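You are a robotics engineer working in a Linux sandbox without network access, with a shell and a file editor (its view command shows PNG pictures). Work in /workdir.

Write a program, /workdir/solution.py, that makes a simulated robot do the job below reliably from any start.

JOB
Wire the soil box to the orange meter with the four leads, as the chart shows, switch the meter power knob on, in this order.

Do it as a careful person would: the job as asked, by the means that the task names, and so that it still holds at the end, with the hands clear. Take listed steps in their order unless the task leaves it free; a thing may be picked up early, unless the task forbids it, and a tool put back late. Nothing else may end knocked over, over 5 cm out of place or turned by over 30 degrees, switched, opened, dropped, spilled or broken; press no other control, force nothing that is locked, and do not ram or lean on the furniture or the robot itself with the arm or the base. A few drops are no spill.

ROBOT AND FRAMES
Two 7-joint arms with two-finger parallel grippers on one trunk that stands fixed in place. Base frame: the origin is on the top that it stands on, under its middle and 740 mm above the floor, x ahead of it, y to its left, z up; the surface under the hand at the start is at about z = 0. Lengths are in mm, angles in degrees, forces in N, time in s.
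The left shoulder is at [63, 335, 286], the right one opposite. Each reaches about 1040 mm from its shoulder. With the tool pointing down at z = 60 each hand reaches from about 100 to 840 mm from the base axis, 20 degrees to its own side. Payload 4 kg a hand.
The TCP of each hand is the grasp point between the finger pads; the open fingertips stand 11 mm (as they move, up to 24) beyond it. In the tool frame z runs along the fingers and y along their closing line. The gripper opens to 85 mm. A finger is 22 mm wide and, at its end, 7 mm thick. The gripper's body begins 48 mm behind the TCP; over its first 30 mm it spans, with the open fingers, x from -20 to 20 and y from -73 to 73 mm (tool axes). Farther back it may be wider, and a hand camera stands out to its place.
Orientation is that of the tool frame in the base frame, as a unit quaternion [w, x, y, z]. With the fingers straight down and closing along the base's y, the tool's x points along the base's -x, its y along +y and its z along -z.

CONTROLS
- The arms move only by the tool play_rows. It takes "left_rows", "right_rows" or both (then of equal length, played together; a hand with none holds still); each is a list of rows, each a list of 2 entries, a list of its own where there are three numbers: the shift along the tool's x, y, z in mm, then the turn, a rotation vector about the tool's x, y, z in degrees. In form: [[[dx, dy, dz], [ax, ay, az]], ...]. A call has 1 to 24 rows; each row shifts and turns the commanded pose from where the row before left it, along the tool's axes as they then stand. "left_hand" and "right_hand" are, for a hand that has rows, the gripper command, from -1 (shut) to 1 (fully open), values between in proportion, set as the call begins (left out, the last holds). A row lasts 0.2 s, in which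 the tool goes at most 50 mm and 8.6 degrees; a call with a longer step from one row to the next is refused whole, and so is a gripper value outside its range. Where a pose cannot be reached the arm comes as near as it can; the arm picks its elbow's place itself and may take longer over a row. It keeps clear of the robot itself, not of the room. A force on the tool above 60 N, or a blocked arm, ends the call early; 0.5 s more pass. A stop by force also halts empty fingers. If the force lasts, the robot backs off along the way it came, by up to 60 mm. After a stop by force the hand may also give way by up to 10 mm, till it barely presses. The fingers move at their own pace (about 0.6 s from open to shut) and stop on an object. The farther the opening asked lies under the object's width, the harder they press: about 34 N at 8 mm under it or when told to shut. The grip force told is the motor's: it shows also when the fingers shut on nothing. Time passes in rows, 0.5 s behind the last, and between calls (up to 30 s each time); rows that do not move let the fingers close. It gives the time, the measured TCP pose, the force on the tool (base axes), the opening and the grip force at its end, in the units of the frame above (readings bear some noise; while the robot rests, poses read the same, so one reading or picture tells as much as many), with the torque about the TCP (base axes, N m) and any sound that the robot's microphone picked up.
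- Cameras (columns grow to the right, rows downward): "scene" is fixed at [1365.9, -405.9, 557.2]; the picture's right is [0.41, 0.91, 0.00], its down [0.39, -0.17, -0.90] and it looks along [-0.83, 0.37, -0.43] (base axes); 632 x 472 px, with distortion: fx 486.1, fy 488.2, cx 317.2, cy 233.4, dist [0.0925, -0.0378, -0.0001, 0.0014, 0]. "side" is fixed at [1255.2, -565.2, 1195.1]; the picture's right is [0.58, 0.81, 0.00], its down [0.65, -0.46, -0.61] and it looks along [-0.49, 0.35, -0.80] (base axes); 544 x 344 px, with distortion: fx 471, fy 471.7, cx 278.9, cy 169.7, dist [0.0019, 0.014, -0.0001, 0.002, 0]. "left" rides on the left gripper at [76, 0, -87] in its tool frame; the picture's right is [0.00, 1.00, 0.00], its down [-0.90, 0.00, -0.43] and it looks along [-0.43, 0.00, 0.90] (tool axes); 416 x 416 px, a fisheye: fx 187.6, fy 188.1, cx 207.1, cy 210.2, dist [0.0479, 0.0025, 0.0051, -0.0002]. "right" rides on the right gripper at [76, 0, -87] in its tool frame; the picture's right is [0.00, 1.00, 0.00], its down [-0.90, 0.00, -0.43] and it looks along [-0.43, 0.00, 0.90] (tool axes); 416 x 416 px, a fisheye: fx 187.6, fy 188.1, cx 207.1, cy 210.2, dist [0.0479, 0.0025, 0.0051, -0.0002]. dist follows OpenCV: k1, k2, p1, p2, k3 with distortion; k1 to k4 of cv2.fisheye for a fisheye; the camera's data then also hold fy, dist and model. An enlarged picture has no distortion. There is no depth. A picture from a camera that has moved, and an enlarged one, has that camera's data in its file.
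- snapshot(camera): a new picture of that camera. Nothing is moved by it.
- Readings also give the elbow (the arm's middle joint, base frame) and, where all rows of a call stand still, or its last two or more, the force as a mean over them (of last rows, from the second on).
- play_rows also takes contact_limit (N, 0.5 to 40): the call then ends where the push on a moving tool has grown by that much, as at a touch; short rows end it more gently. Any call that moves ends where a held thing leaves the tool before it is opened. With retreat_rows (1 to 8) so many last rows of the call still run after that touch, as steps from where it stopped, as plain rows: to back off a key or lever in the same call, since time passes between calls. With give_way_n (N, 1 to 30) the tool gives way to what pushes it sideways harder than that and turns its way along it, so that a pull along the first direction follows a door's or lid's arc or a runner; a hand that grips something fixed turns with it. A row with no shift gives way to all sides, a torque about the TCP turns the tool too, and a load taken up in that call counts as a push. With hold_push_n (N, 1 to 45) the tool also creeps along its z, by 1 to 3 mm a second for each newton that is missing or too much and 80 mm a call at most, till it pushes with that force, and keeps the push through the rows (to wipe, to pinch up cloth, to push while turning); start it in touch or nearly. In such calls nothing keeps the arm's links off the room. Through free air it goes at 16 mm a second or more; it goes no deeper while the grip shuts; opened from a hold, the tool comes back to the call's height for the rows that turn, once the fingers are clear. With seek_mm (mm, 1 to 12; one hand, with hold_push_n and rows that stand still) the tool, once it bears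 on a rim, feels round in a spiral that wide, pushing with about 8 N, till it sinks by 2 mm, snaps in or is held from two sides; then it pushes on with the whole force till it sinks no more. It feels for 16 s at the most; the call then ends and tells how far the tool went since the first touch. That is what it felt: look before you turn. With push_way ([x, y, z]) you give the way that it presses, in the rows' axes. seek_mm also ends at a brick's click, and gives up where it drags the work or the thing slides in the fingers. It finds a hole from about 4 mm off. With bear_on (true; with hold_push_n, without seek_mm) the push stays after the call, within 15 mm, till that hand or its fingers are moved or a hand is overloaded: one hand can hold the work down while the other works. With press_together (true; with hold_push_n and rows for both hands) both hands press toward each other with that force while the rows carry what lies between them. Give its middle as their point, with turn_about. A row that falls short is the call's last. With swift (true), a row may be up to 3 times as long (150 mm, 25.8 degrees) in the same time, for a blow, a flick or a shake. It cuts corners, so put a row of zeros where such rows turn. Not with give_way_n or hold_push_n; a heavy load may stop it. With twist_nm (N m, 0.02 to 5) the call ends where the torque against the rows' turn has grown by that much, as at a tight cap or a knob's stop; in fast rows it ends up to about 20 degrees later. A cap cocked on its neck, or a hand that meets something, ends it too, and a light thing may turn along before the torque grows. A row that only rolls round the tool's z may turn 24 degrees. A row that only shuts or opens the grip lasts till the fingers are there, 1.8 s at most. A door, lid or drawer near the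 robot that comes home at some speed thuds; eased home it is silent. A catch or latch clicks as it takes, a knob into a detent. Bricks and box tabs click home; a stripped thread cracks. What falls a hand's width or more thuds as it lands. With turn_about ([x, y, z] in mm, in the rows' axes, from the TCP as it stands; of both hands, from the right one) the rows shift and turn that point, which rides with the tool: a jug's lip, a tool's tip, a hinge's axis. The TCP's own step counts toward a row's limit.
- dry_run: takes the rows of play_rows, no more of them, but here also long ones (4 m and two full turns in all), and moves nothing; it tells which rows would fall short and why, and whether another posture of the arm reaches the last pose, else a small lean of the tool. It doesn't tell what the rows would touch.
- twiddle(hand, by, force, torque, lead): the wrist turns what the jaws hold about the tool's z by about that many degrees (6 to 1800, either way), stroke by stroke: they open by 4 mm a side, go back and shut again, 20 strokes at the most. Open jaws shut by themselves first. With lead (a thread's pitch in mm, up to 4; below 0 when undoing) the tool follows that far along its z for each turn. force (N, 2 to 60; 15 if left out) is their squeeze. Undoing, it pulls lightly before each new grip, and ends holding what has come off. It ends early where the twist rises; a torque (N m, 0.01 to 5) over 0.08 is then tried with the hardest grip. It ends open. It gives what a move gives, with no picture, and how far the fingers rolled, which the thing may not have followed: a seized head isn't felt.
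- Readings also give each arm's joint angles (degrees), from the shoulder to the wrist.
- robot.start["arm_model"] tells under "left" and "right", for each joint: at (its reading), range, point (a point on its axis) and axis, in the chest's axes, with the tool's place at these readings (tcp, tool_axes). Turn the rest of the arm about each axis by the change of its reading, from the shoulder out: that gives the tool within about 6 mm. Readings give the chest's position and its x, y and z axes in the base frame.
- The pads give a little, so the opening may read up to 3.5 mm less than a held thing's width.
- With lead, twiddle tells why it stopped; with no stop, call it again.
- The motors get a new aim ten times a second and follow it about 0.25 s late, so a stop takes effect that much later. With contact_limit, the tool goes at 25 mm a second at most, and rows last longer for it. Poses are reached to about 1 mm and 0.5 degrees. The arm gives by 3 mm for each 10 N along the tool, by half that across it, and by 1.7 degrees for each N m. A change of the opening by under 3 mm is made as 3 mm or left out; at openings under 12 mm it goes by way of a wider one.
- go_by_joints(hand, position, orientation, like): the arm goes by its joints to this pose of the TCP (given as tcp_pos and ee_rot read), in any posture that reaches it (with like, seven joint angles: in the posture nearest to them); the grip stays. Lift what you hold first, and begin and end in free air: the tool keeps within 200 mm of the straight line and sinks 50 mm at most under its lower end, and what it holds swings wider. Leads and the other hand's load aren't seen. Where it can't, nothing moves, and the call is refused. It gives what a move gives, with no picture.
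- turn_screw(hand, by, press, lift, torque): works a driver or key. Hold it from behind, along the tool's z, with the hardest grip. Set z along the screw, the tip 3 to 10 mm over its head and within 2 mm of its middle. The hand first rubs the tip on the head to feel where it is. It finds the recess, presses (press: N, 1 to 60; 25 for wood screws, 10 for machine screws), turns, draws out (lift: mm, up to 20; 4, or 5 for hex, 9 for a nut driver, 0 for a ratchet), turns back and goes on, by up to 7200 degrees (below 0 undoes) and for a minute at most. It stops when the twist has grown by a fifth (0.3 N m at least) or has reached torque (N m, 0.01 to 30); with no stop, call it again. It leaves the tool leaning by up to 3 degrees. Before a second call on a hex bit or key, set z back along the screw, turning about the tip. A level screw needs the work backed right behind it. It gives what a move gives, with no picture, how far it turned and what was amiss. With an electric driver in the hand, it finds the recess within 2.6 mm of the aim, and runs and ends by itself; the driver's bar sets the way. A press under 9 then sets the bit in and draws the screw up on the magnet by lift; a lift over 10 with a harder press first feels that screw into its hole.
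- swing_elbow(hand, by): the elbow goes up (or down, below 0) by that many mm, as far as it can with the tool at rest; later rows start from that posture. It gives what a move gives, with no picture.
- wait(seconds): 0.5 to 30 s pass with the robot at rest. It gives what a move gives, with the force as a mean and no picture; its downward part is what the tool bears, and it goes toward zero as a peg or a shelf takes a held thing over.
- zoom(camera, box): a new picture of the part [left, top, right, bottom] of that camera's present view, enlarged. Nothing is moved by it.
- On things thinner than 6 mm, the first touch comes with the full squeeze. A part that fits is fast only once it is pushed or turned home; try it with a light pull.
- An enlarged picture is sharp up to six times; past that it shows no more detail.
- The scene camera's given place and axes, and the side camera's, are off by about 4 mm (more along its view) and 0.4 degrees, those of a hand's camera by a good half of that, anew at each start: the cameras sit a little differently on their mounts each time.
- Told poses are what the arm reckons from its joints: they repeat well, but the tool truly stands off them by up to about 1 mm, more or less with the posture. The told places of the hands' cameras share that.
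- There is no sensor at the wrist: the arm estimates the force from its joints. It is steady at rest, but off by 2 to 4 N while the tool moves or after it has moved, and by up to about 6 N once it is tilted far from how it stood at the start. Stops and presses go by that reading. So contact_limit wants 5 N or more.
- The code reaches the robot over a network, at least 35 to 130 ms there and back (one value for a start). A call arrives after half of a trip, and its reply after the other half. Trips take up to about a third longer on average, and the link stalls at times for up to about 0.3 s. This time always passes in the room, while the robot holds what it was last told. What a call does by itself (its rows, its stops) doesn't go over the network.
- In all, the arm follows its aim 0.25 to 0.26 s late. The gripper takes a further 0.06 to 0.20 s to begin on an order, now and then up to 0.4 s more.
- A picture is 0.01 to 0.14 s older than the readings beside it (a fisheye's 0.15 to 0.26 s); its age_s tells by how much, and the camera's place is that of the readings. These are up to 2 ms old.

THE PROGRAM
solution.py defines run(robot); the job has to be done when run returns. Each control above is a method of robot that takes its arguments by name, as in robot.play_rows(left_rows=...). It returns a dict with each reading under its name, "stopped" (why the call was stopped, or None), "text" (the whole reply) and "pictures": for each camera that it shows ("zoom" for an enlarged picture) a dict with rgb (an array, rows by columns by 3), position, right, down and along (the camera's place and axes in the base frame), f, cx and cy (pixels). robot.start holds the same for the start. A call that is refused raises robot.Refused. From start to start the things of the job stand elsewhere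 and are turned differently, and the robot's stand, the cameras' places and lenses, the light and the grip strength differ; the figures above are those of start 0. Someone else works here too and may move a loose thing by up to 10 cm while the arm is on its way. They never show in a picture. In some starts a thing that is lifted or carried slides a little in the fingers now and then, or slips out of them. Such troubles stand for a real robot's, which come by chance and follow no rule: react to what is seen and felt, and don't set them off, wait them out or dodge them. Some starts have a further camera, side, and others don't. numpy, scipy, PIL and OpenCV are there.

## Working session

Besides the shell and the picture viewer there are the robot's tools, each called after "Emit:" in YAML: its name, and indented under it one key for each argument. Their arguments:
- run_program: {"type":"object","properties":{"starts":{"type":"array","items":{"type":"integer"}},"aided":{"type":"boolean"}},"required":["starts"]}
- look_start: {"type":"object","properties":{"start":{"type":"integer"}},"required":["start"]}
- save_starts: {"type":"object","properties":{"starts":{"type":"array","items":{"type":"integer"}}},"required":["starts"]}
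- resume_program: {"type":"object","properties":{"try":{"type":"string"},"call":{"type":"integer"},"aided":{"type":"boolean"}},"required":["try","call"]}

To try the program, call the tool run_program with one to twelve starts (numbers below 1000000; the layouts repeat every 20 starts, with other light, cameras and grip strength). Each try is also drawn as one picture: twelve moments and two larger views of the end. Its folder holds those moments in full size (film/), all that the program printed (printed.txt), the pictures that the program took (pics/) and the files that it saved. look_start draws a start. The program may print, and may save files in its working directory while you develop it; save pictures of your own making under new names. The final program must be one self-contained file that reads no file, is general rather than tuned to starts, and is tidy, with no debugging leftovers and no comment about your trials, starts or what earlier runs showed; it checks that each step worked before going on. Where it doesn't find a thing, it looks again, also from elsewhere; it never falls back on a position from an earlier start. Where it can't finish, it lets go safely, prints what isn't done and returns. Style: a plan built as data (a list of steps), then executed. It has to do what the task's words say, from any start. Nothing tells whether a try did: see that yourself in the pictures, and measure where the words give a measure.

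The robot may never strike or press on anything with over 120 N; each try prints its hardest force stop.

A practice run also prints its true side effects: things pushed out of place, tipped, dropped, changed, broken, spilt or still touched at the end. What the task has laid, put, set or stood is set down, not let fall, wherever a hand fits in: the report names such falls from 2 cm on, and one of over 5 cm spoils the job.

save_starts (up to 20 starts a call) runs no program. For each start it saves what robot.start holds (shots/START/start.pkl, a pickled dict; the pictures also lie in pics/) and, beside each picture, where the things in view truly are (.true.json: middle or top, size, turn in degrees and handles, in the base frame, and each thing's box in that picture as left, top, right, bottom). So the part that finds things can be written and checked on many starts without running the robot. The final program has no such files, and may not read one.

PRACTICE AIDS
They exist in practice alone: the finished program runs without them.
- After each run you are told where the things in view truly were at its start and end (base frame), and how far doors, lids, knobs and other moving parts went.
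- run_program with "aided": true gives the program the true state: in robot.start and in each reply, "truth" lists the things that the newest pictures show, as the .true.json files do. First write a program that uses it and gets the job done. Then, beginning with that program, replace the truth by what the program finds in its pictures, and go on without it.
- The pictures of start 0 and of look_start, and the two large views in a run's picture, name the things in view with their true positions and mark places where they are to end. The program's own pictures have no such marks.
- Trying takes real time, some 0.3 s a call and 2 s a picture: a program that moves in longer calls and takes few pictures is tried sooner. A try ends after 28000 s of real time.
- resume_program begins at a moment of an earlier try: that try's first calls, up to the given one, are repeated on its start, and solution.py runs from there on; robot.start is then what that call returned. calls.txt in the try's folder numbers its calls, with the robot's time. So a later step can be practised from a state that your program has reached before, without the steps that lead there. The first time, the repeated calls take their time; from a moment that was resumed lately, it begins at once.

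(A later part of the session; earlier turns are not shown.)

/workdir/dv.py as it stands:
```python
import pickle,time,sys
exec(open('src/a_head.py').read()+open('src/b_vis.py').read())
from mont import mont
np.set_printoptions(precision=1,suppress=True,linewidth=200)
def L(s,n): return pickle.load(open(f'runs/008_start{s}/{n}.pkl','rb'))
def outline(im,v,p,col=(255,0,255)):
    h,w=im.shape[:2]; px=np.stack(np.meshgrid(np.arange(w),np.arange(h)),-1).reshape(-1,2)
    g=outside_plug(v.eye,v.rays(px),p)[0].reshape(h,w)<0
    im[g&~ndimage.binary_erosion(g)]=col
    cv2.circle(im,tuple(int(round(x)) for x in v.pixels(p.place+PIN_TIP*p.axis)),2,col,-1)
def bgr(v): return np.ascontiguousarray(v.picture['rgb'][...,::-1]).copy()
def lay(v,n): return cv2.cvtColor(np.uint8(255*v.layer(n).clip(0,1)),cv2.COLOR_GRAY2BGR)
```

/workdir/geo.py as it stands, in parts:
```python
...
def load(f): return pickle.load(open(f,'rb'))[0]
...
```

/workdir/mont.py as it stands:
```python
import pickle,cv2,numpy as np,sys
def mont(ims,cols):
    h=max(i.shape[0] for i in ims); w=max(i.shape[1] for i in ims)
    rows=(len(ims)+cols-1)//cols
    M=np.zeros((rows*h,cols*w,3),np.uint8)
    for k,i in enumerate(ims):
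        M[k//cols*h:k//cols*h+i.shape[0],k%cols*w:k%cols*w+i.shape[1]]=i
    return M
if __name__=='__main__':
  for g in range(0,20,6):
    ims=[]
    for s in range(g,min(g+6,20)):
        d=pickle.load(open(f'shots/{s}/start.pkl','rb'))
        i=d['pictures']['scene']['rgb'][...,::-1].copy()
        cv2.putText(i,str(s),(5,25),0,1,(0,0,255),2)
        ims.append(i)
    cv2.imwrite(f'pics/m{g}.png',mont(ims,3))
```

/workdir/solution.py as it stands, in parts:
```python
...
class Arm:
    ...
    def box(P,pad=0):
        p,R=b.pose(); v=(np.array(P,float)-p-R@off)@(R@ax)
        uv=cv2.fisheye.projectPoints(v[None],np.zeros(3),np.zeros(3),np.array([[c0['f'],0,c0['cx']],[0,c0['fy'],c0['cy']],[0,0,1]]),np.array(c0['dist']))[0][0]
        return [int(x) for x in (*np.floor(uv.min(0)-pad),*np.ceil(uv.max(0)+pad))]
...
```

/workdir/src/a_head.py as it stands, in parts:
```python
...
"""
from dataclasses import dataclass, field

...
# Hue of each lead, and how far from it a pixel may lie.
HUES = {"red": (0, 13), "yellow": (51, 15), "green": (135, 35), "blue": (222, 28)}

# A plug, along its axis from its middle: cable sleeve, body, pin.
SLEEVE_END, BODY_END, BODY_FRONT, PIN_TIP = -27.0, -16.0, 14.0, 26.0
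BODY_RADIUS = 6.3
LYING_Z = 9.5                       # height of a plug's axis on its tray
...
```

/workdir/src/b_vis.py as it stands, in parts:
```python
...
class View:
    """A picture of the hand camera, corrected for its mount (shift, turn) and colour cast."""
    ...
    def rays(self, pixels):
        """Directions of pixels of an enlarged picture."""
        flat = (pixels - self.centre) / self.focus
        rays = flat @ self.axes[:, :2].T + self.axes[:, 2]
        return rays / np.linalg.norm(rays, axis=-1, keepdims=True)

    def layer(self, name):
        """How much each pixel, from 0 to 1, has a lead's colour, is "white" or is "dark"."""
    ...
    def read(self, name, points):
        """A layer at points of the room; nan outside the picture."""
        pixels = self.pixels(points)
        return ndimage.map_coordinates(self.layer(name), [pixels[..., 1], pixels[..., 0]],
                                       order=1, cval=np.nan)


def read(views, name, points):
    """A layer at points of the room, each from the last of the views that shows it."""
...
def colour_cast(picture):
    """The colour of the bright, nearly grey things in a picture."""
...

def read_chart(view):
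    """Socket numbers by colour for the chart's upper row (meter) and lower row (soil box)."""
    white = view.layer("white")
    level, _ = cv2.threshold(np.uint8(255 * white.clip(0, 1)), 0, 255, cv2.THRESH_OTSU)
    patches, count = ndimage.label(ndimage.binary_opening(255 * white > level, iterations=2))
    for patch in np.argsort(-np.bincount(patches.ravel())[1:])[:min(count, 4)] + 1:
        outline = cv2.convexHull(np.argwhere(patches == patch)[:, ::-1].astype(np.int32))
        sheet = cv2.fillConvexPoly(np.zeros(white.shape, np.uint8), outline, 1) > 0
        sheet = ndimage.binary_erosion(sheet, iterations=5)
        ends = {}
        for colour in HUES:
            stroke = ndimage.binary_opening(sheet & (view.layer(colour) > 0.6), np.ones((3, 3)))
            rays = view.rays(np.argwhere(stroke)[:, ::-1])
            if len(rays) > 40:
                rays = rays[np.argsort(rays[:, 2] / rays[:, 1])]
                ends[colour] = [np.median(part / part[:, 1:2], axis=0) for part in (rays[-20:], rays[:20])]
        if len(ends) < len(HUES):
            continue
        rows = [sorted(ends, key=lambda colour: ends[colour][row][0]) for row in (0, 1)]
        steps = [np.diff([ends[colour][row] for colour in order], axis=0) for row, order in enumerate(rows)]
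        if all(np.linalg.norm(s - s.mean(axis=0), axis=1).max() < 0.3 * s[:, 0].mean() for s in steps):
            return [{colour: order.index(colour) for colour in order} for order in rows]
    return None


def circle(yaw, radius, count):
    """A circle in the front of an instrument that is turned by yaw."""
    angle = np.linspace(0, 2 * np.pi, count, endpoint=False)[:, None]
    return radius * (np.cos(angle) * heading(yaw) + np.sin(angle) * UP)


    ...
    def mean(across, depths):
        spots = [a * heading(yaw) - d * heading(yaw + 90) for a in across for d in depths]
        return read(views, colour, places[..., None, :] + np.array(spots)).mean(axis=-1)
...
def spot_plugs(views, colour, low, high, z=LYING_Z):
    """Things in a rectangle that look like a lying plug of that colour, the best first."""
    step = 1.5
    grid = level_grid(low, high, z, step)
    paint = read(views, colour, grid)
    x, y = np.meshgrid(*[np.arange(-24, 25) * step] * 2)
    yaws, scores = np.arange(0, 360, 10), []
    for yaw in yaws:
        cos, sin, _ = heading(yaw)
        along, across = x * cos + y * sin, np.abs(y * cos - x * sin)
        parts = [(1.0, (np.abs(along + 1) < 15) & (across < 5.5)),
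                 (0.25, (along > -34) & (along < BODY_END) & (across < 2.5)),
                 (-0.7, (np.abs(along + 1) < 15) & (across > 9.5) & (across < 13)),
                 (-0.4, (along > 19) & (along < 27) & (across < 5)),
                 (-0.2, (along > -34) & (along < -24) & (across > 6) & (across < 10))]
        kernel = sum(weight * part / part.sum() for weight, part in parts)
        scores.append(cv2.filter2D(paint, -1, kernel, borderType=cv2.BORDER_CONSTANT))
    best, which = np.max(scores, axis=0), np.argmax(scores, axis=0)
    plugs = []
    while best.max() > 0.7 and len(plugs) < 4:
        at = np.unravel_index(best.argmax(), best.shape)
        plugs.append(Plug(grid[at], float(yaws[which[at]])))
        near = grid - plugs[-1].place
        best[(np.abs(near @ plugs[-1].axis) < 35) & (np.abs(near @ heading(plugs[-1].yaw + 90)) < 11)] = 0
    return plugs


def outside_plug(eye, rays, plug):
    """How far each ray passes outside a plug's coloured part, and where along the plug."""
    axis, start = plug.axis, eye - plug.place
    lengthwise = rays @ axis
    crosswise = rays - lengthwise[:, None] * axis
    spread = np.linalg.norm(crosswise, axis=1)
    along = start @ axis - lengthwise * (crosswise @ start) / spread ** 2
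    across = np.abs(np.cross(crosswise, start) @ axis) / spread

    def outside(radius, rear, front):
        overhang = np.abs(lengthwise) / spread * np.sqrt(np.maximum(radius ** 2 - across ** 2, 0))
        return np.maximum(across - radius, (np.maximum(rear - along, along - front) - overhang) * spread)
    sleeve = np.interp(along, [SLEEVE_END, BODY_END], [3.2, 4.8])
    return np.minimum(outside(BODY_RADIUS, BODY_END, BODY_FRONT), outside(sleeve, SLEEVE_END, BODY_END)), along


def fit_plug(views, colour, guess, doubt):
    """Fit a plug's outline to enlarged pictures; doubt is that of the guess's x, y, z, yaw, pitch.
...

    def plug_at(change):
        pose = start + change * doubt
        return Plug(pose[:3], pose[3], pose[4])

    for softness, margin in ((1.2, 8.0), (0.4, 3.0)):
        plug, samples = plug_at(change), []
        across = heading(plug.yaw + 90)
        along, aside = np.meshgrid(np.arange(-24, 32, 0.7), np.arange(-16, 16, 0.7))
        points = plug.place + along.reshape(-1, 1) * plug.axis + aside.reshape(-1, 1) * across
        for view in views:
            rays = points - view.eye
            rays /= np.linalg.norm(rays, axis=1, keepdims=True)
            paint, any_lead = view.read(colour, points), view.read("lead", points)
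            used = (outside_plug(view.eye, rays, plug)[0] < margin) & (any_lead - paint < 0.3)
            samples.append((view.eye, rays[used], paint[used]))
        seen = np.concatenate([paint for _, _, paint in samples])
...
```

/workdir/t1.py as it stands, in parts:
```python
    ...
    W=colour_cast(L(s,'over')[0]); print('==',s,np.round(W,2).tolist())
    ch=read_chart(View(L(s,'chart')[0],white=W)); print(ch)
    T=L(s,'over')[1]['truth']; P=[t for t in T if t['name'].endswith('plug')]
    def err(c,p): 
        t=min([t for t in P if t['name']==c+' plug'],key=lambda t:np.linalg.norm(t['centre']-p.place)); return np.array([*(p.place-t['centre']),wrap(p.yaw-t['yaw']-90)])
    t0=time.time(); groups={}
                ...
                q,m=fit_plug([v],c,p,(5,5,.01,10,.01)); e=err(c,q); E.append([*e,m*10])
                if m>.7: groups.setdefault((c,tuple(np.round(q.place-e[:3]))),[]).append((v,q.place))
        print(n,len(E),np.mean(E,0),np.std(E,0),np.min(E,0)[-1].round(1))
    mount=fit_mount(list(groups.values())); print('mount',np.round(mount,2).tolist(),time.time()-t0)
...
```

View /tmp/a.png

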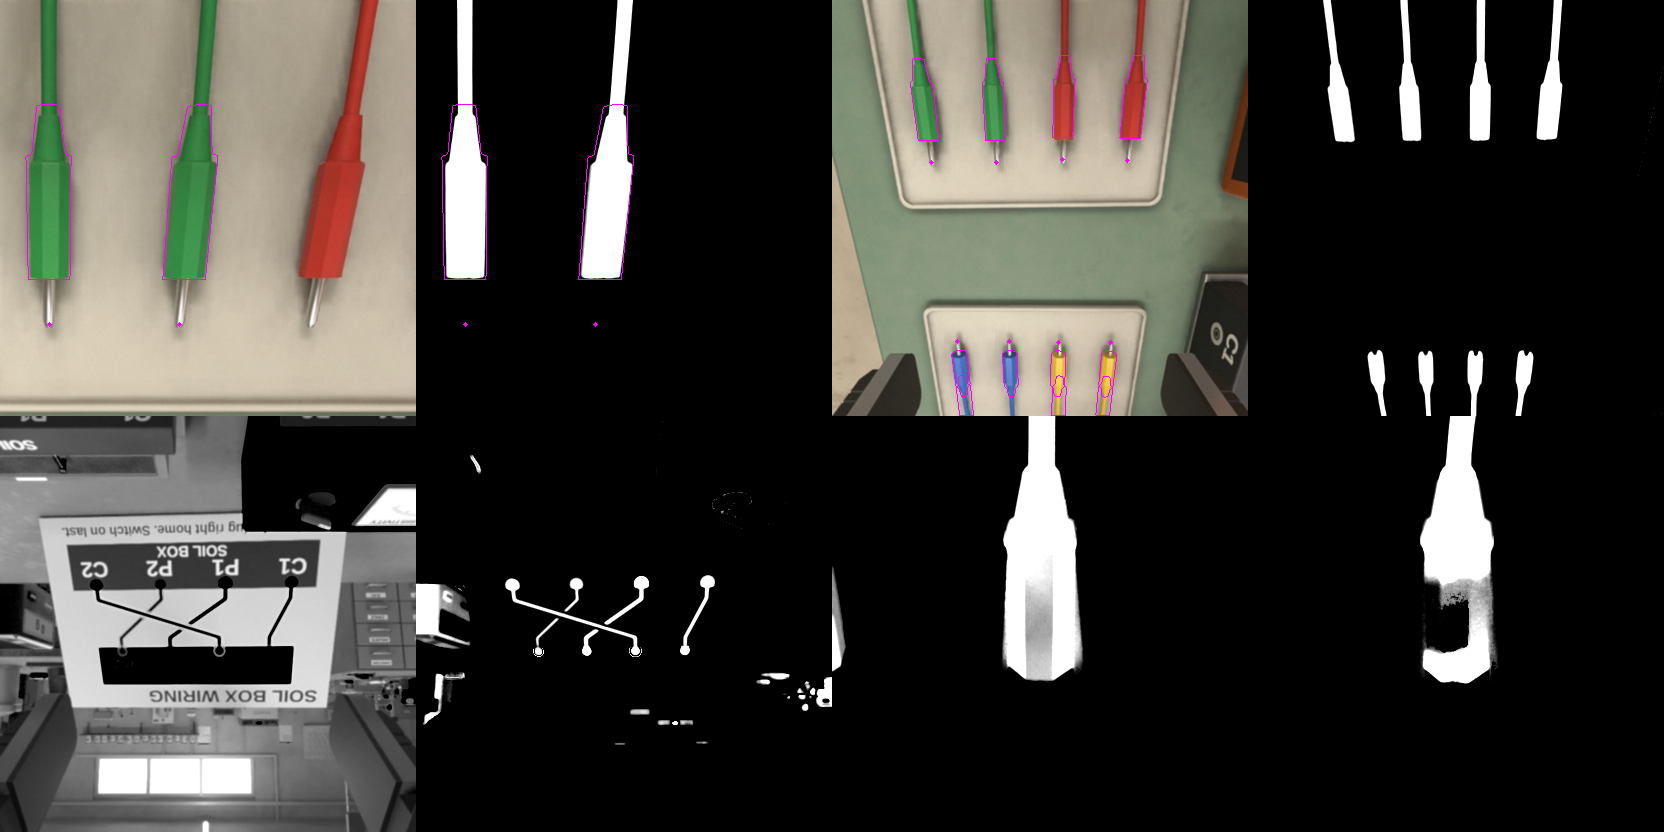

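```bash
cd /workdir; python3 - <<'E'
s=open('src/b_vis.py').read()
a=s.index('def read_chart'); b=s.index('def circle(')
s=s[:a]+'''def read_chart(view):
    """Socket numbers by colour for the chart's upper row (meter) and lower row (soil box).

    Each line ends in two dots, and the dots stand in two evenly spaced rows.
    """
    dots = []
    for colour in HUES:
        depth = ndimage.distance_transform_edt(view.layer(colour) > 0.6)
        cores, count = ndimage.label((depth > 3.2) & (depth > 0.7 * ndimage.maximum_filter(depth, 21)))
        boxes = [box for box in ndimage.find_objects(cores) if max(cores[box].shape) < 12]
        pixels = [[(part.start + part.stop) / 2 for part in box[::-1]] for box in boxes]
        dots.append([ray / ray[1] for ray in view.rays(np.reshape(pixels[:8], (-1, 2)))])
    rows = []
    for row in itertools.product(*dots):
        order = np.argsort([ray[0] for ray in row])
        steps = np.diff(np.array(row)[order], axis=0)
        pace = steps.mean(axis=0)
        if pace[0] > 3 * abs(pace[2]) + 0.04 and np.abs(steps - pace).max() < 0.2 * pace[0]:
            rows.append((np.mean(row, axis=0)[2], dict(zip(HUES, np.argsort(order).tolist()))))
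    if len(rows) != 2:
        return None
    return [wiring for _, wiring in sorted(rows, key=lambda row: -row[0])]


'''+s[b:]
s=s.replace("cores, count = ndimage.label","cores, _ = ndimage.label")
open('src/b_vis.py','w').write(s)
s=open('src/a_head.py').read().replace("from dataclasses","import itertools\nfrom dataclasses"); open('src/a_head.py','w').write(s)
E
cat > t2.py <<'E'
import dv
from dv import *
for s in (4,7,9,11,14):
    W=colour_cast(L(s,'over')[0]); print(read_chart(View(L(s,'chart')[0],white=W)))
    hv=[View(L(s,f'hov{i}')[0],white=W) for i in (0,1)]
    p=spot_plugs(hv[:1],'green',(380,-380),(760,-130))[0]
    q,m=fit_plug(hv,'green',p,(5,5,5,10,.01))
    for v in hv[:1]:
        a,b=np.meshgrid(np.arange(-34,32,.1),np.arange(-12,12,.1))
        ac=np.cross(q.axis,v.eye-q.place);ac/=np.linalg.norm(ac)
        P=q.place+a[...,None]*q.axis+b[...,None]*ac
        w=v.read('green',P).sum(0)*.1; A=a[0]
        print(' '.join(f'{x}:{np.interp(x,A,w):.1f}' for x in (-30,-27,-26,-25,-24,-23,-20,-17,-16,-15,-14,-13,-5,5,12,13,14,15)),q.place[2].round(1))
E
python3 t2.py
```

```text
[{'red': 0, 'yellow': 2, 'green': 3, 'blue': 1}, {'red': 0, 'yellow': 1, 'green': 2, 'blue': 3}]
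-30:3.8 -27:3.9 -26:3.9 -25:4.3 -24:5.6 -23:5.9 -20:6.9 -17:8.0 -16:8.4 -15:8.9 -14:11.0 -13:11.2 -5:11.3 5:11.3 12:11.2 13:11.1 14:0.3 15:0.0 11.6
[{'red': 0, 'yellow': 2, 'green': 3, 'blue': 1}, {'red': 0, 'yellow': 1, 'green': 2, 'blue': 3}]
-30:3.9 -27:3.9 -26:3.8 -25:3.9 -24:5.4 -23:5.7 -20:6.7 -17:7.7 -16:8.1 -15:8.4 -14:10.0 -13:11.4 -5:11.4 5:11.5 12:11.4 13:11.4 14:9.5 15:0.0 9.1
[{'red': 0, 'yellow': 2, 'green': 3, 'blue': 1}, {'red': 0, 'yellow': 1, 'green': 2, 'blue': 3}]
-30:3.9 -27:3.9 -26:3.9 -25:4.0 -24:5.6 -23:5.9 -20:6.8 -17:7.8 -16:8.2 -15:8.5 -14:10.9 -13:11.5 -5:11.5 5:11.5 12:11.4 13:11.4 14:5.4 15:0.0 8.9
[{'red': 0, 'yellow': 2, 'green': 3, 'blue': 1}, {'red': 0, 'yellow': 1, 'green': 2, 'blue': 3}]
-30:3.7 -27:3.7 -26:3.7 -25:4.4 -24:5.4 -23:5.7 -20:6.7 -17:7.8 -16:8.1 -15:8.7 -14:11.1 -13:11.3 -5:11.4 5:11.5 12:11.4 13:11.2 14:1.0 15:0.0 10.2
[{'red': 0, 'yellow': 2, 'green': 3, 'blue': 1}, {'red': 0, 'yellow': 1, 'green': 2, 'blue': 3}]
-30:3.9 -27:3.9 -26:3.9 -25:4.2 -24:5.6 -23:6.0 -20:7.0 -17:8.0 -16:8.4 -15:8.7 -14:11.2 -13:11.7 -5:11.7 5:11.7 12:11.7 13:11.6 14:8.0 15:0.0 4.2
```

```bash
cd /workdir; python3 - <<'E'
s=open('src/a_head.py').read()
s=s.replace("-27.0, -16.0, 14.0, 26.0","-24.0, -14.0, 14.0, 26.0").replace("BODY_RADIUS = 6.3","BODY_RADIUS = 5.8").replace("from its middle: cable","from the middle of its body: cable")
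open('src/a_head.py','w').write(s)
s=open('src/b_vis.py').read()
s=s.replace("[3.2, 4.8]","[2.8, 4.4]").replace("np.abs(along + 1) < 15","np.abs(along) < BODY_FRONT").replace("np.arange(-24, 32, 0.7)","np.arange(-22, 30, 0.7)")
s=s.replace("(np.abs(near @ plugs[-1].axis) < 35)","(np.abs(near @ plugs[-1].axis) < 45)")
open('src/b_vis.py','w').write(s)
s=open('t1.py').read()
s=s.replace("np.array([*(p.place-t['centre']),","np.array([*(p.place+2*p.axis-t['centre']),").replace("groups.setdefault((c,tuple(np.round(q.place-e[:3])))","groups.setdefault((c,tuple(np.round(q.place+2*q.axis-e[:3])))")
s=s.replace("print(n,len(E),np.mean(E,0),np.std(E,0),np.min(E,0)[-1].round(1))","print(len(E),np.std(E,0),np.min(E,0)[-1].round(1),end=' ')").replace("print(ch)","0")
open('t1.py','w').write(s)
E
python3 t1.py
```

```text
== 4 [1.07, 1.02, 0.91]
8 [1.  0.4 0.  0.2 0.1] 8.8 9 [29.4  0.7  0.  56.5  1.6] 4.2 8 [0.8 0.5 0.  0.2 0.1] 8.9 8 [1.7 0.7 0.  0.2 0.1] 9.0 mount [-1.17, -0.76, 2.64, -0.38, 0.14, -0.04] 3.2979073524475098
    [-1.9 -0.1 -0.5  0. ]    [ 9.4 -1.  -0.5 19.8]    [-1.5  0.  -0.5  0. ]    [-1.7 -0.2 -0.5  0.1]
  stereo [-2.  -0.2 -0.3 -0.1] 1.0 0.9
  stereo [-1.5 -0.4  0.  -0.2] 2.1 0.9
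   resistivity meter (array([ 409.1, -131.7,   40. ]), np.float64(-0.10100355124611389)) [410.0, -65.0, 44.0] 0.0 [-0.8 -1.7 -4. ] 0.3
   soil box (array([ 707.1, -130.1,   40. ]), np.float64(-0.08387903056290463)) [710.0, -85.0, 35.0] 0.0 [-2.9 -4.1  5. ] 0.4
== 7 [1.08, 1.02, 0.9]
8 [0.4 0.3 0.  0.2 0.1] 8.8 8 [0.3 0.3 0.  0.3 1. ] 6.5 8 [0.2 0.1 0.  0.3 1. ] 6.8 8 [0.3 0.2 0.  0.2 0.2] 8.9 mount [-0.52, 1.69, 0.86, -0.03, 0.16, -0.54] 3.2156107425689697
    [ 0.5 -0.  -0.5  0.6]    [  2.2  -0.6  -0.5 -35.3]    [ 0.7 -0.  -0.5  0.5]    [ 0.6 -0.  -0.5  0.7]
  stereo [ 1.3 -0.7  0.8  0.5] 2.6 0.9
  stereo [ 0.9 -0.3  0.6  0.6] 1.8 0.9
   resistivity meter (array([ 405.8, -127. ,   40. ]), np.float64(-0.5666798657196749)) [406.0, -60.0, 44.0] -1.0 [ 0.5 -2.  -4. ] 0.3
   soil box (array([ 705.3, -123.8,   40. ]), np.float64(-0.7891235448224925)) [706.0, -82.0, 35.0] -1.0 [-0.1 -0.8  5. ] 0.4
== 9 [1.04, 1.02, 0.95]
8 [0.3 0.2 0.  0.2 0.1] 9.0 11 [44.1  3.1  0.  91.8  2.1] 4.1 8 [0.4 0.3 0.  0.2 0.1] 9.0 8 [0.3 0.3 0.  0.1 0.1] 9.0 mount [-2.25, -1.95, -1.21, 0.09, 0.33, -0.07] 3.3261055946350098
    [-0.4  0.1 -0.5  0.3]    [ 3.1 -1.8 -0.5  0.2]    [ 0.1  0.3 -0.5  0.4]    [-0.   0.  -0.5  0.4]
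  stereo [ 0.6 -0.3  0.6  0.2] 2.2 0.9
  stereo [ 0.6  0.3 -0.1  0.4] 1.6 0.9
   resistivity meter (array([ 410.5, -131.3,   40. ]), np.float64(0.20416805494522292)) [410.0, -65.0, 44.0] 0.0 [ 0.3 -1.3 -4. ] 0.3
   soil box (array([ 709.2, -128.1,   40. ]), np.float64(0.19128691757926808)) [710.0, -85.0, 35.0] 0.0 [-0.9 -2.1  5. ] 0.4
== 11 [1.06, 1.0, 0.94]
8 [1.2 0.7 0.  0.2 0.2] 8.6 9 [33.2  0.7  0.  56.5  1.6] 4.3 9 [20.3  1.1  0.  55.6  1.5] 4.5 8 [1.2 0.8 0.  0.1 0.2] 8.8 mount [-0.36, 0.83, 2.99, -0.03, -0.18, 0.26] 3.270282030105591
    [-0.2  0.7 -0.5  0.3]    [ 18.   -0.   -0.5 -35.7]    [ 0.2  0.7 -0.5  0.2]    [-0.1  0.5 -0.5  0.3]
  stereo [ 0.1  0.2 -0.7  0.3] 2.0 0.91
  stereo [ 0.2  1.  -0.4  0. ] 3.3 0.9
   resistivity meter (array([ 410.4, -130.8,   40. ]), np.float64(-0.0860061724866053)) [410.0, -65.0, 44.0] 0.0 [ 0.5 -0.8 -4. ] 0.3
   soil box (array([ 709.1, -128.7,   40. ]), np.float64(0.02974436715588532)) [710.0, -86.0, 35.0] 0.0 [-1.  -1.7  5. ] 0.4
== 14 [0.99, 1.02, 1.0]
8 [0.8 0.6 0.  0.3 0.1] 8.8 10 [37.3  1.   0.  79.6  2. ] 4.3 8 [0.9 0.7 0.  0.3 0.1] 9.0 8 [0.8 0.7 0.  0.3 0.1] 9.1 mount [-1.93, -0.04, -3.48, 0.01, 0.06, -0.01] 3.1618990898132324
    [-1.   0.6 -0.5  0.1]    [ 10.1   0.2  -0.5 -16.3]    [-0.9  0.6 -0.5  0.2]    [-0.9  0.6 -0.5  0.2]
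  stereo [-0.5  0.9 -1.8  0. ] 1.2 0.91
  stereo [-1.   1.  -1.6 -0.2] 1.4 0.91
   resistivity meter (array([ 410.5, -132.1,   40. ]), np.float64(-0.014382092837334522)) [410.0, -65.0, 44.0] 0.0 [ 0.5 -2.1 -4. ] 0.3
   soil box (array([ 708.8, -129.1,   40. ]), np.float64(-1.5907518787285234e-16)) [710.0, -85.0, 35.0] 0.0 [-1.2 -3.1  5. ] 0.4
```

```bash
cd /workdir; cat > t2.py <<'E'
from dv import *
s=7;W=colour_cast(L(s,'over')[0]); ims=[]
for n in('calz90_560','calz0_560','over_b','over_p'):
    v=View(L(s,n)[0],white=W); im=bgr(v);l=lay(v,'lead')
    for c in HUES:
        for p in spot_plugs([v],c,(380,-380),(760,-130)):
            q,m=fit_plug([v],c,p,(5,5,.01,10,.01)); outline(l,v,q)
            if m<.85: print(n,c,q.place,round(q.yaw),round(m,2), v.picture['rgb'][tuple(np.int_(v.pixels(q.place))[::-1].clip(0,415))])
    ims+=[im,l]
cv2.imwrite('/tmp/a.png',mont(ims,4))
E
python3 t2.py
```

```text
calz90_560 yellow [ 649.5 -200.8    9.5] 177 0.76 [246 215  55]
calz90_560 yellow [ 647.3 -240.6    9.5] 177 0.65 [255 255 125]
calz0_560 yellow [ 647.6 -198.1    9.5] 177 0.71 [255 255 131]
calz0_560 yellow [ 645.4 -238.1    9.5] 177 0.68 [255 255 144]
over_b yellow [ 755.  -208.8    9.5] -1 0.43 [166 129  30]
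over_b yellow [ 753.4 -251.     9.5] 353 0.42 [249 207  64]
over_p red [ 391.2 -196.2    9.5] 176 0.39 [137  58  42]
over_p yellow [ 751.2 -251.     9.5] 353 0.43 [198 162  56]
```

View /tmp/a.png

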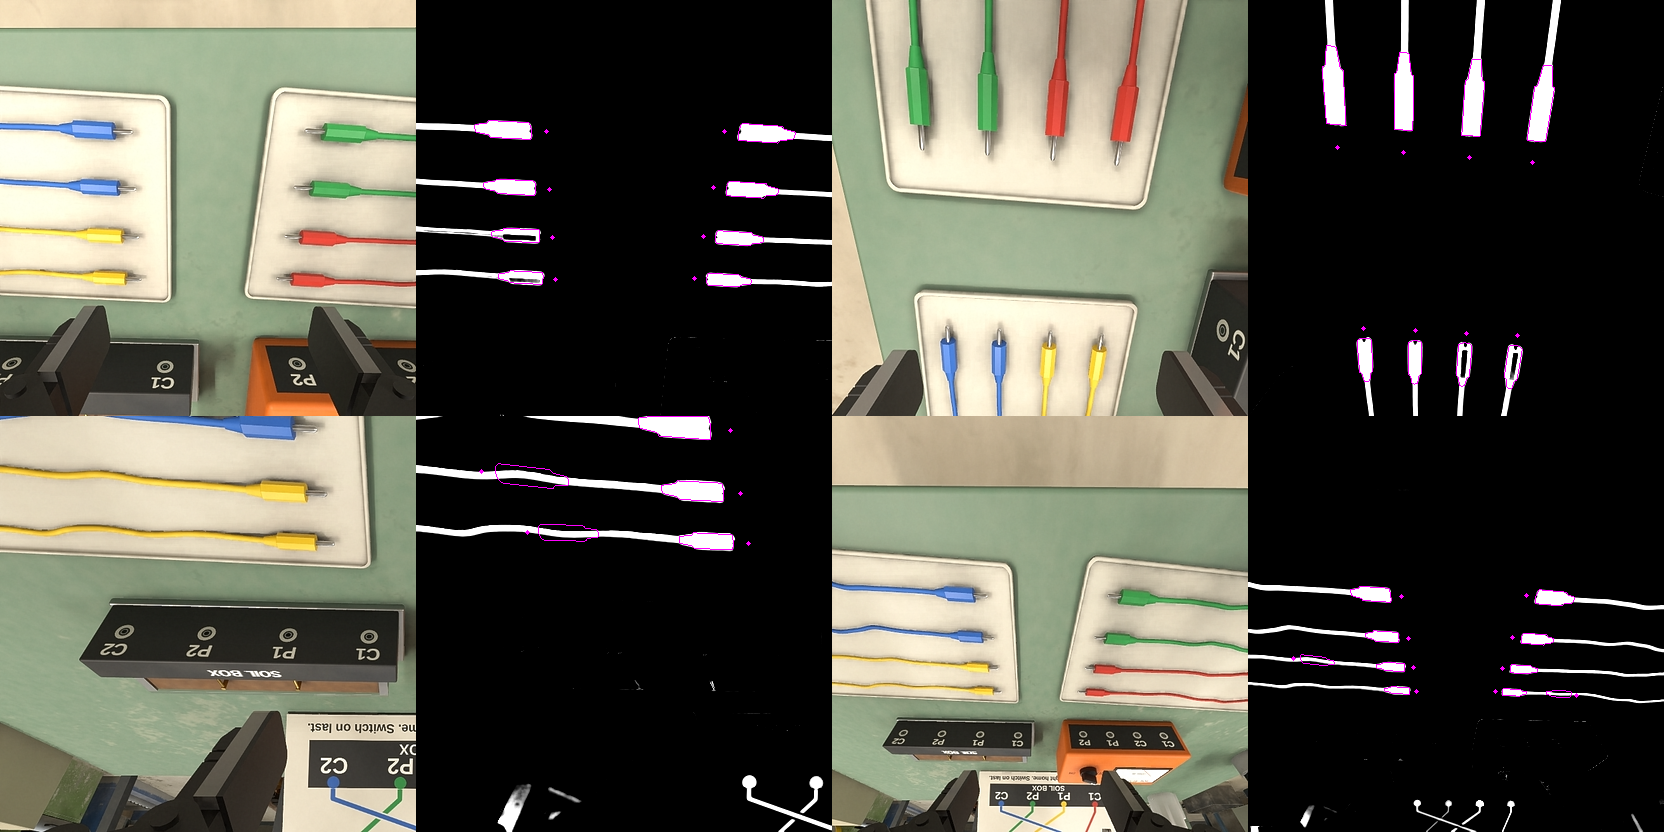

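```bash
cd /workdir; sed -i 's/"yellow": (51, 15)/"yellow": (60, 24)/' src/a_head.py; cut -c1-170 runs/007_start1/printed.txt | head -48; python3 - <<'E'
import pickle
p,r=pickle.load(open('/workdir/runs/007_start1/0e_seek.pkl','rb')); print(r['text'][:700]); print(list(r.keys()))
p,r=pickle.load(open('/workdir/runs/007_start1/0e_touch.pkl','rb')); print(r['stopped'])
E
```

```text
0 red m [464.0, -177.0, 10.0] -89.0 90 {'resistivity meter': ([410.0, -65.0, 44.0], 0.0), 'soil box': ([710.0, -85.0, 35.0], 0.0)} 17.8
roll 8.384748221426682 [ 0.1  0.1 -1. ]
      fix [ 0.7 -0.3 -0.4] 0.2 -> [-0.2  0.4  0.1]
   !  (right hand): the force on the tool changed by as much as was asked; the  []
  touch [-3.4 -0.2 22.4]
  width 12.2 [-3.1  0.  23.4] [1.1, -0.8, -0.8]
      fix [ 0.1 -1.2  0. ] 0.4 -> [ 0.2  0.5 -0.1]
      fix [ 0.2  0.5 -0.1] 0.3 -> [ 0.3  0.4 -0.2]
      fix [ 0.3  0.4 -0.2] 0.4 -> [-1.  -0.5  0.8]
   [ 335. -130.   40.] [([439.0, -217.0, 10.0], -87.0, 90), ([334.0, -164.0, 41.0], 0.0, 90)] [48.8, 28.7, 34.4, 134.2, -53.7, 29.4, -58.9]
      fix [-0.6  0.8  1.1] 0.2 -> [ 0.7 -0.4 -1. ]
      fix [ 0.7 -0.4 -1. ] 0.3 -> [0.1 0.4 0.1]
   !  (left hand): the force on the tool changed by as much as was asked; the c []
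  left touch [ 0.6 -0.2  0.4] [30.2, 32.8, -14.4, 121.0, -8.6, 17.6, 56.3] [0.0, 1.6, 0.0]
   touch [ -0.5 -18.9  -0.1]
   !  (right hand): it sank and bears again, or is held from two sides; the com ['the right tool went since the first touch: [-1.5, 5.2, 0.2]']
   seek [ -2.1 -12.7   0.2] [0.85, -9.35, -2.17] 51.0
     0 [ -1.8 -13.1   0.2] [0.7 1.  0.2] [-0.1, -7.9, -0.4] [0.5 0.7 0.3] [0.5, 2.7, 1.6] False None
     1 [ -1.8 -12.8   0.3] [0.5 1.2 0.3] [-1.0, -11.4, 0.5] [0.5 0.6 0.3] [1.0, 7.8, 3.0] False None
     2 [ -1.8 -11.3   0.3] [0.5 1.3 0.4] [0.3, -12.5, 0.6] [0.5 0.5 0.4] [1.2, 10.6, 3.9] True None
  back 5.5 6.699999999999999
[1.1, -2.4, -1.6] [0.6, -0.1, 0.5]
1 blue b [642.0, -253.0, 10.0] 90.0 90 {'resistivity meter': ([409.0, -64.0, 44.0], -1.0), 'soil box': ([710.0, -85.0, 35.0], 0.0)} 59.6
roll -0.0 [-0.1  0.  -1. ]
      fix [ 0.3  1.3 -0. ] 0.2 -> [-0.1 -0.8 -0.6]
      fix [-0.1 -0.8 -0.6] 0.6 -> [-0.2  0.   0.8]
      fix [-0.2  0.   0.8] 0.2 -> [-0.2  0.  -0.3]
   !  (right hand): the force on the tool changed by as much as was asked; the  []
  touch [-2.8 -0.3 19.8]
  width 11.5 [-3.1  0.  20.9] [-0.5, -0.9, -1.0]
      fix [-0.3  0.8  1.4] 0.5 -> [ 0.5 -0.3 -0.3]
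      fix [ 0.5 -0.3 -0.3] 0.5 -> [-0.5 -0.  -0.1]
      fix [-0.5 -0.  -0.1] 0.4 -> [-0.1  0.4 -0.6]
   [ 815.  -127.5   40. ] [([663.0, -292.0, 10.0], 89.0, 90), ([815.0, -161.0, 40.0], 1.0, 90)] [23.1, 64.8, 33.9, 53.6, -45.0, 51.5, -76.6]
      fix [0.9 1.4 0.2] 0.3 -> [-0.9  0.7 -0. ]
   !  (left hand): the force on the tool changed by as much as was asked; the c []
  left touch [ 1.1 -6.  -0.4] [25.8, 63.6, -2.0, 57.8, 8.8, 22.8, 61.0] [-0.7, 0.3, 1.5]
   !  (right hand): the force on the tool changed by as much as was asked; the  []
   touch [  0.  -22.3  -0.6]
   !  (right hand): it sank and bears again, or is held from two sides; the com ['the right tool went since the first touch: [-0.2, 4.7, -0.2]']
   seek [ -0.3 -17.2  -0.6] [-0.11, -7.75, -0.37] 98.6
     0 [ -0.5 -17.7  -0.8] [-0.8  1.6  0.7] [-2.1, -4.7, -0.5] [-0.2 -5.9 -0.3] [-1.5, 1.1, 2.0] False None
     1 [ -0.5 -17.6  -0.7] [-0.9  1.7  0.6] [-3.8, -6.8, 0.3] [ 0.1 -6.  -0.3] [-3.5, 4.4, 3.1] False None
     2 [ -0.6 -17.7  -0.6] [-0.9  2.   0.6] [-2.5, -8.2, -0.1] [ 0.1 -6.  -0.2] [-3.9, 6.6, 3.7] False None
     3 [ -0.5 -17.7  -0.6] [-1.   2.1  0.7] [-4.2, -10.2, 0.9] [ 0.1 -6.1 -0.2] [-4.5, 7.9, 4.2] False None
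     4 [ -0.5 -17.6  -0.5] [-1.   2.3  0.9] [-4.8, -12.7, 1.5] [ 0.2 -6.1 -0.2] [-5.2, 9.2, 4.5] False None
     5 [ -0.5 -17.4  -0.7] [-1.1  2.6  0.9] [-4.9, -14.6, 1.1] [ 0.2 -6.2 -0.2] [-7.0, 12.3, 5.3] False None
     6 [ -0.5 -17.   -0.6] [-1.1  2.6  0.9] [-5.3, -15.9, 1.2] [ 0.6 -6.5 -0.4] [-8.4, 14.4, 6.0] False None
clock: 51.0
left_tcp_pos: [335.5, 17.5, 63.5]
left_ee_rot: [-0.086, -0.701, 0.702, -0.088]
left_ft_force: [0.6, 0.3, 0.9]
left_mean force: [-0.07, 1.1, 0.71]
left_wrist_torque: [0.07, 0.09, 0.06]
left_width: 0.0
left_gripper_force: 21.8
left_joint angles: [30.0, 32.8, -14.5, 121.1, -8.6, 17.5, 56.5]
left_elbow: [259.1, 222.0, 641.0]
right_tcp_pos: [332.9, -149.1, 62.9]
right_ee_rot: [0.048, -0.704, 0.707, 0.041]
right_ft_force: [0.2, -2.5, -2.3]
right_mean force: [0.85, -9.35, -2.17]
right_wrist_torque: [0.21, 0.09, -0.02]
right_width: 12.2
right_gripper_force: 27.4
right_joint angles: [53.7, 29.5, 34.9, 132.6, -52.3, 29.3, -65.3]
right_elbow: [190.0, -163.9, 650.0]
right joints allow a turn
['stopped', 'text', 'clock', 'left_tcp_pos', 'left_ee_rot', 'left_ft_force', 'left_mean force', 'left_wrist_torque', 'left_width', 'left_gripper_force', 'left_joint angles', 'left_elbow', 'right_tcp_pos', 'right_ee_rot', 'right_ft_force', 'right_mean force', 'right_wrist_torque', 'right_width', 'right_gripper_force', 'right_joint angles', 'right_elbow', "right joints allow a turn about the tool's z of", 'the right tool went since the first touch', 'chest position', 'chest axes', 'stopped in row 3 (right hand)', 'truth']
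None
```

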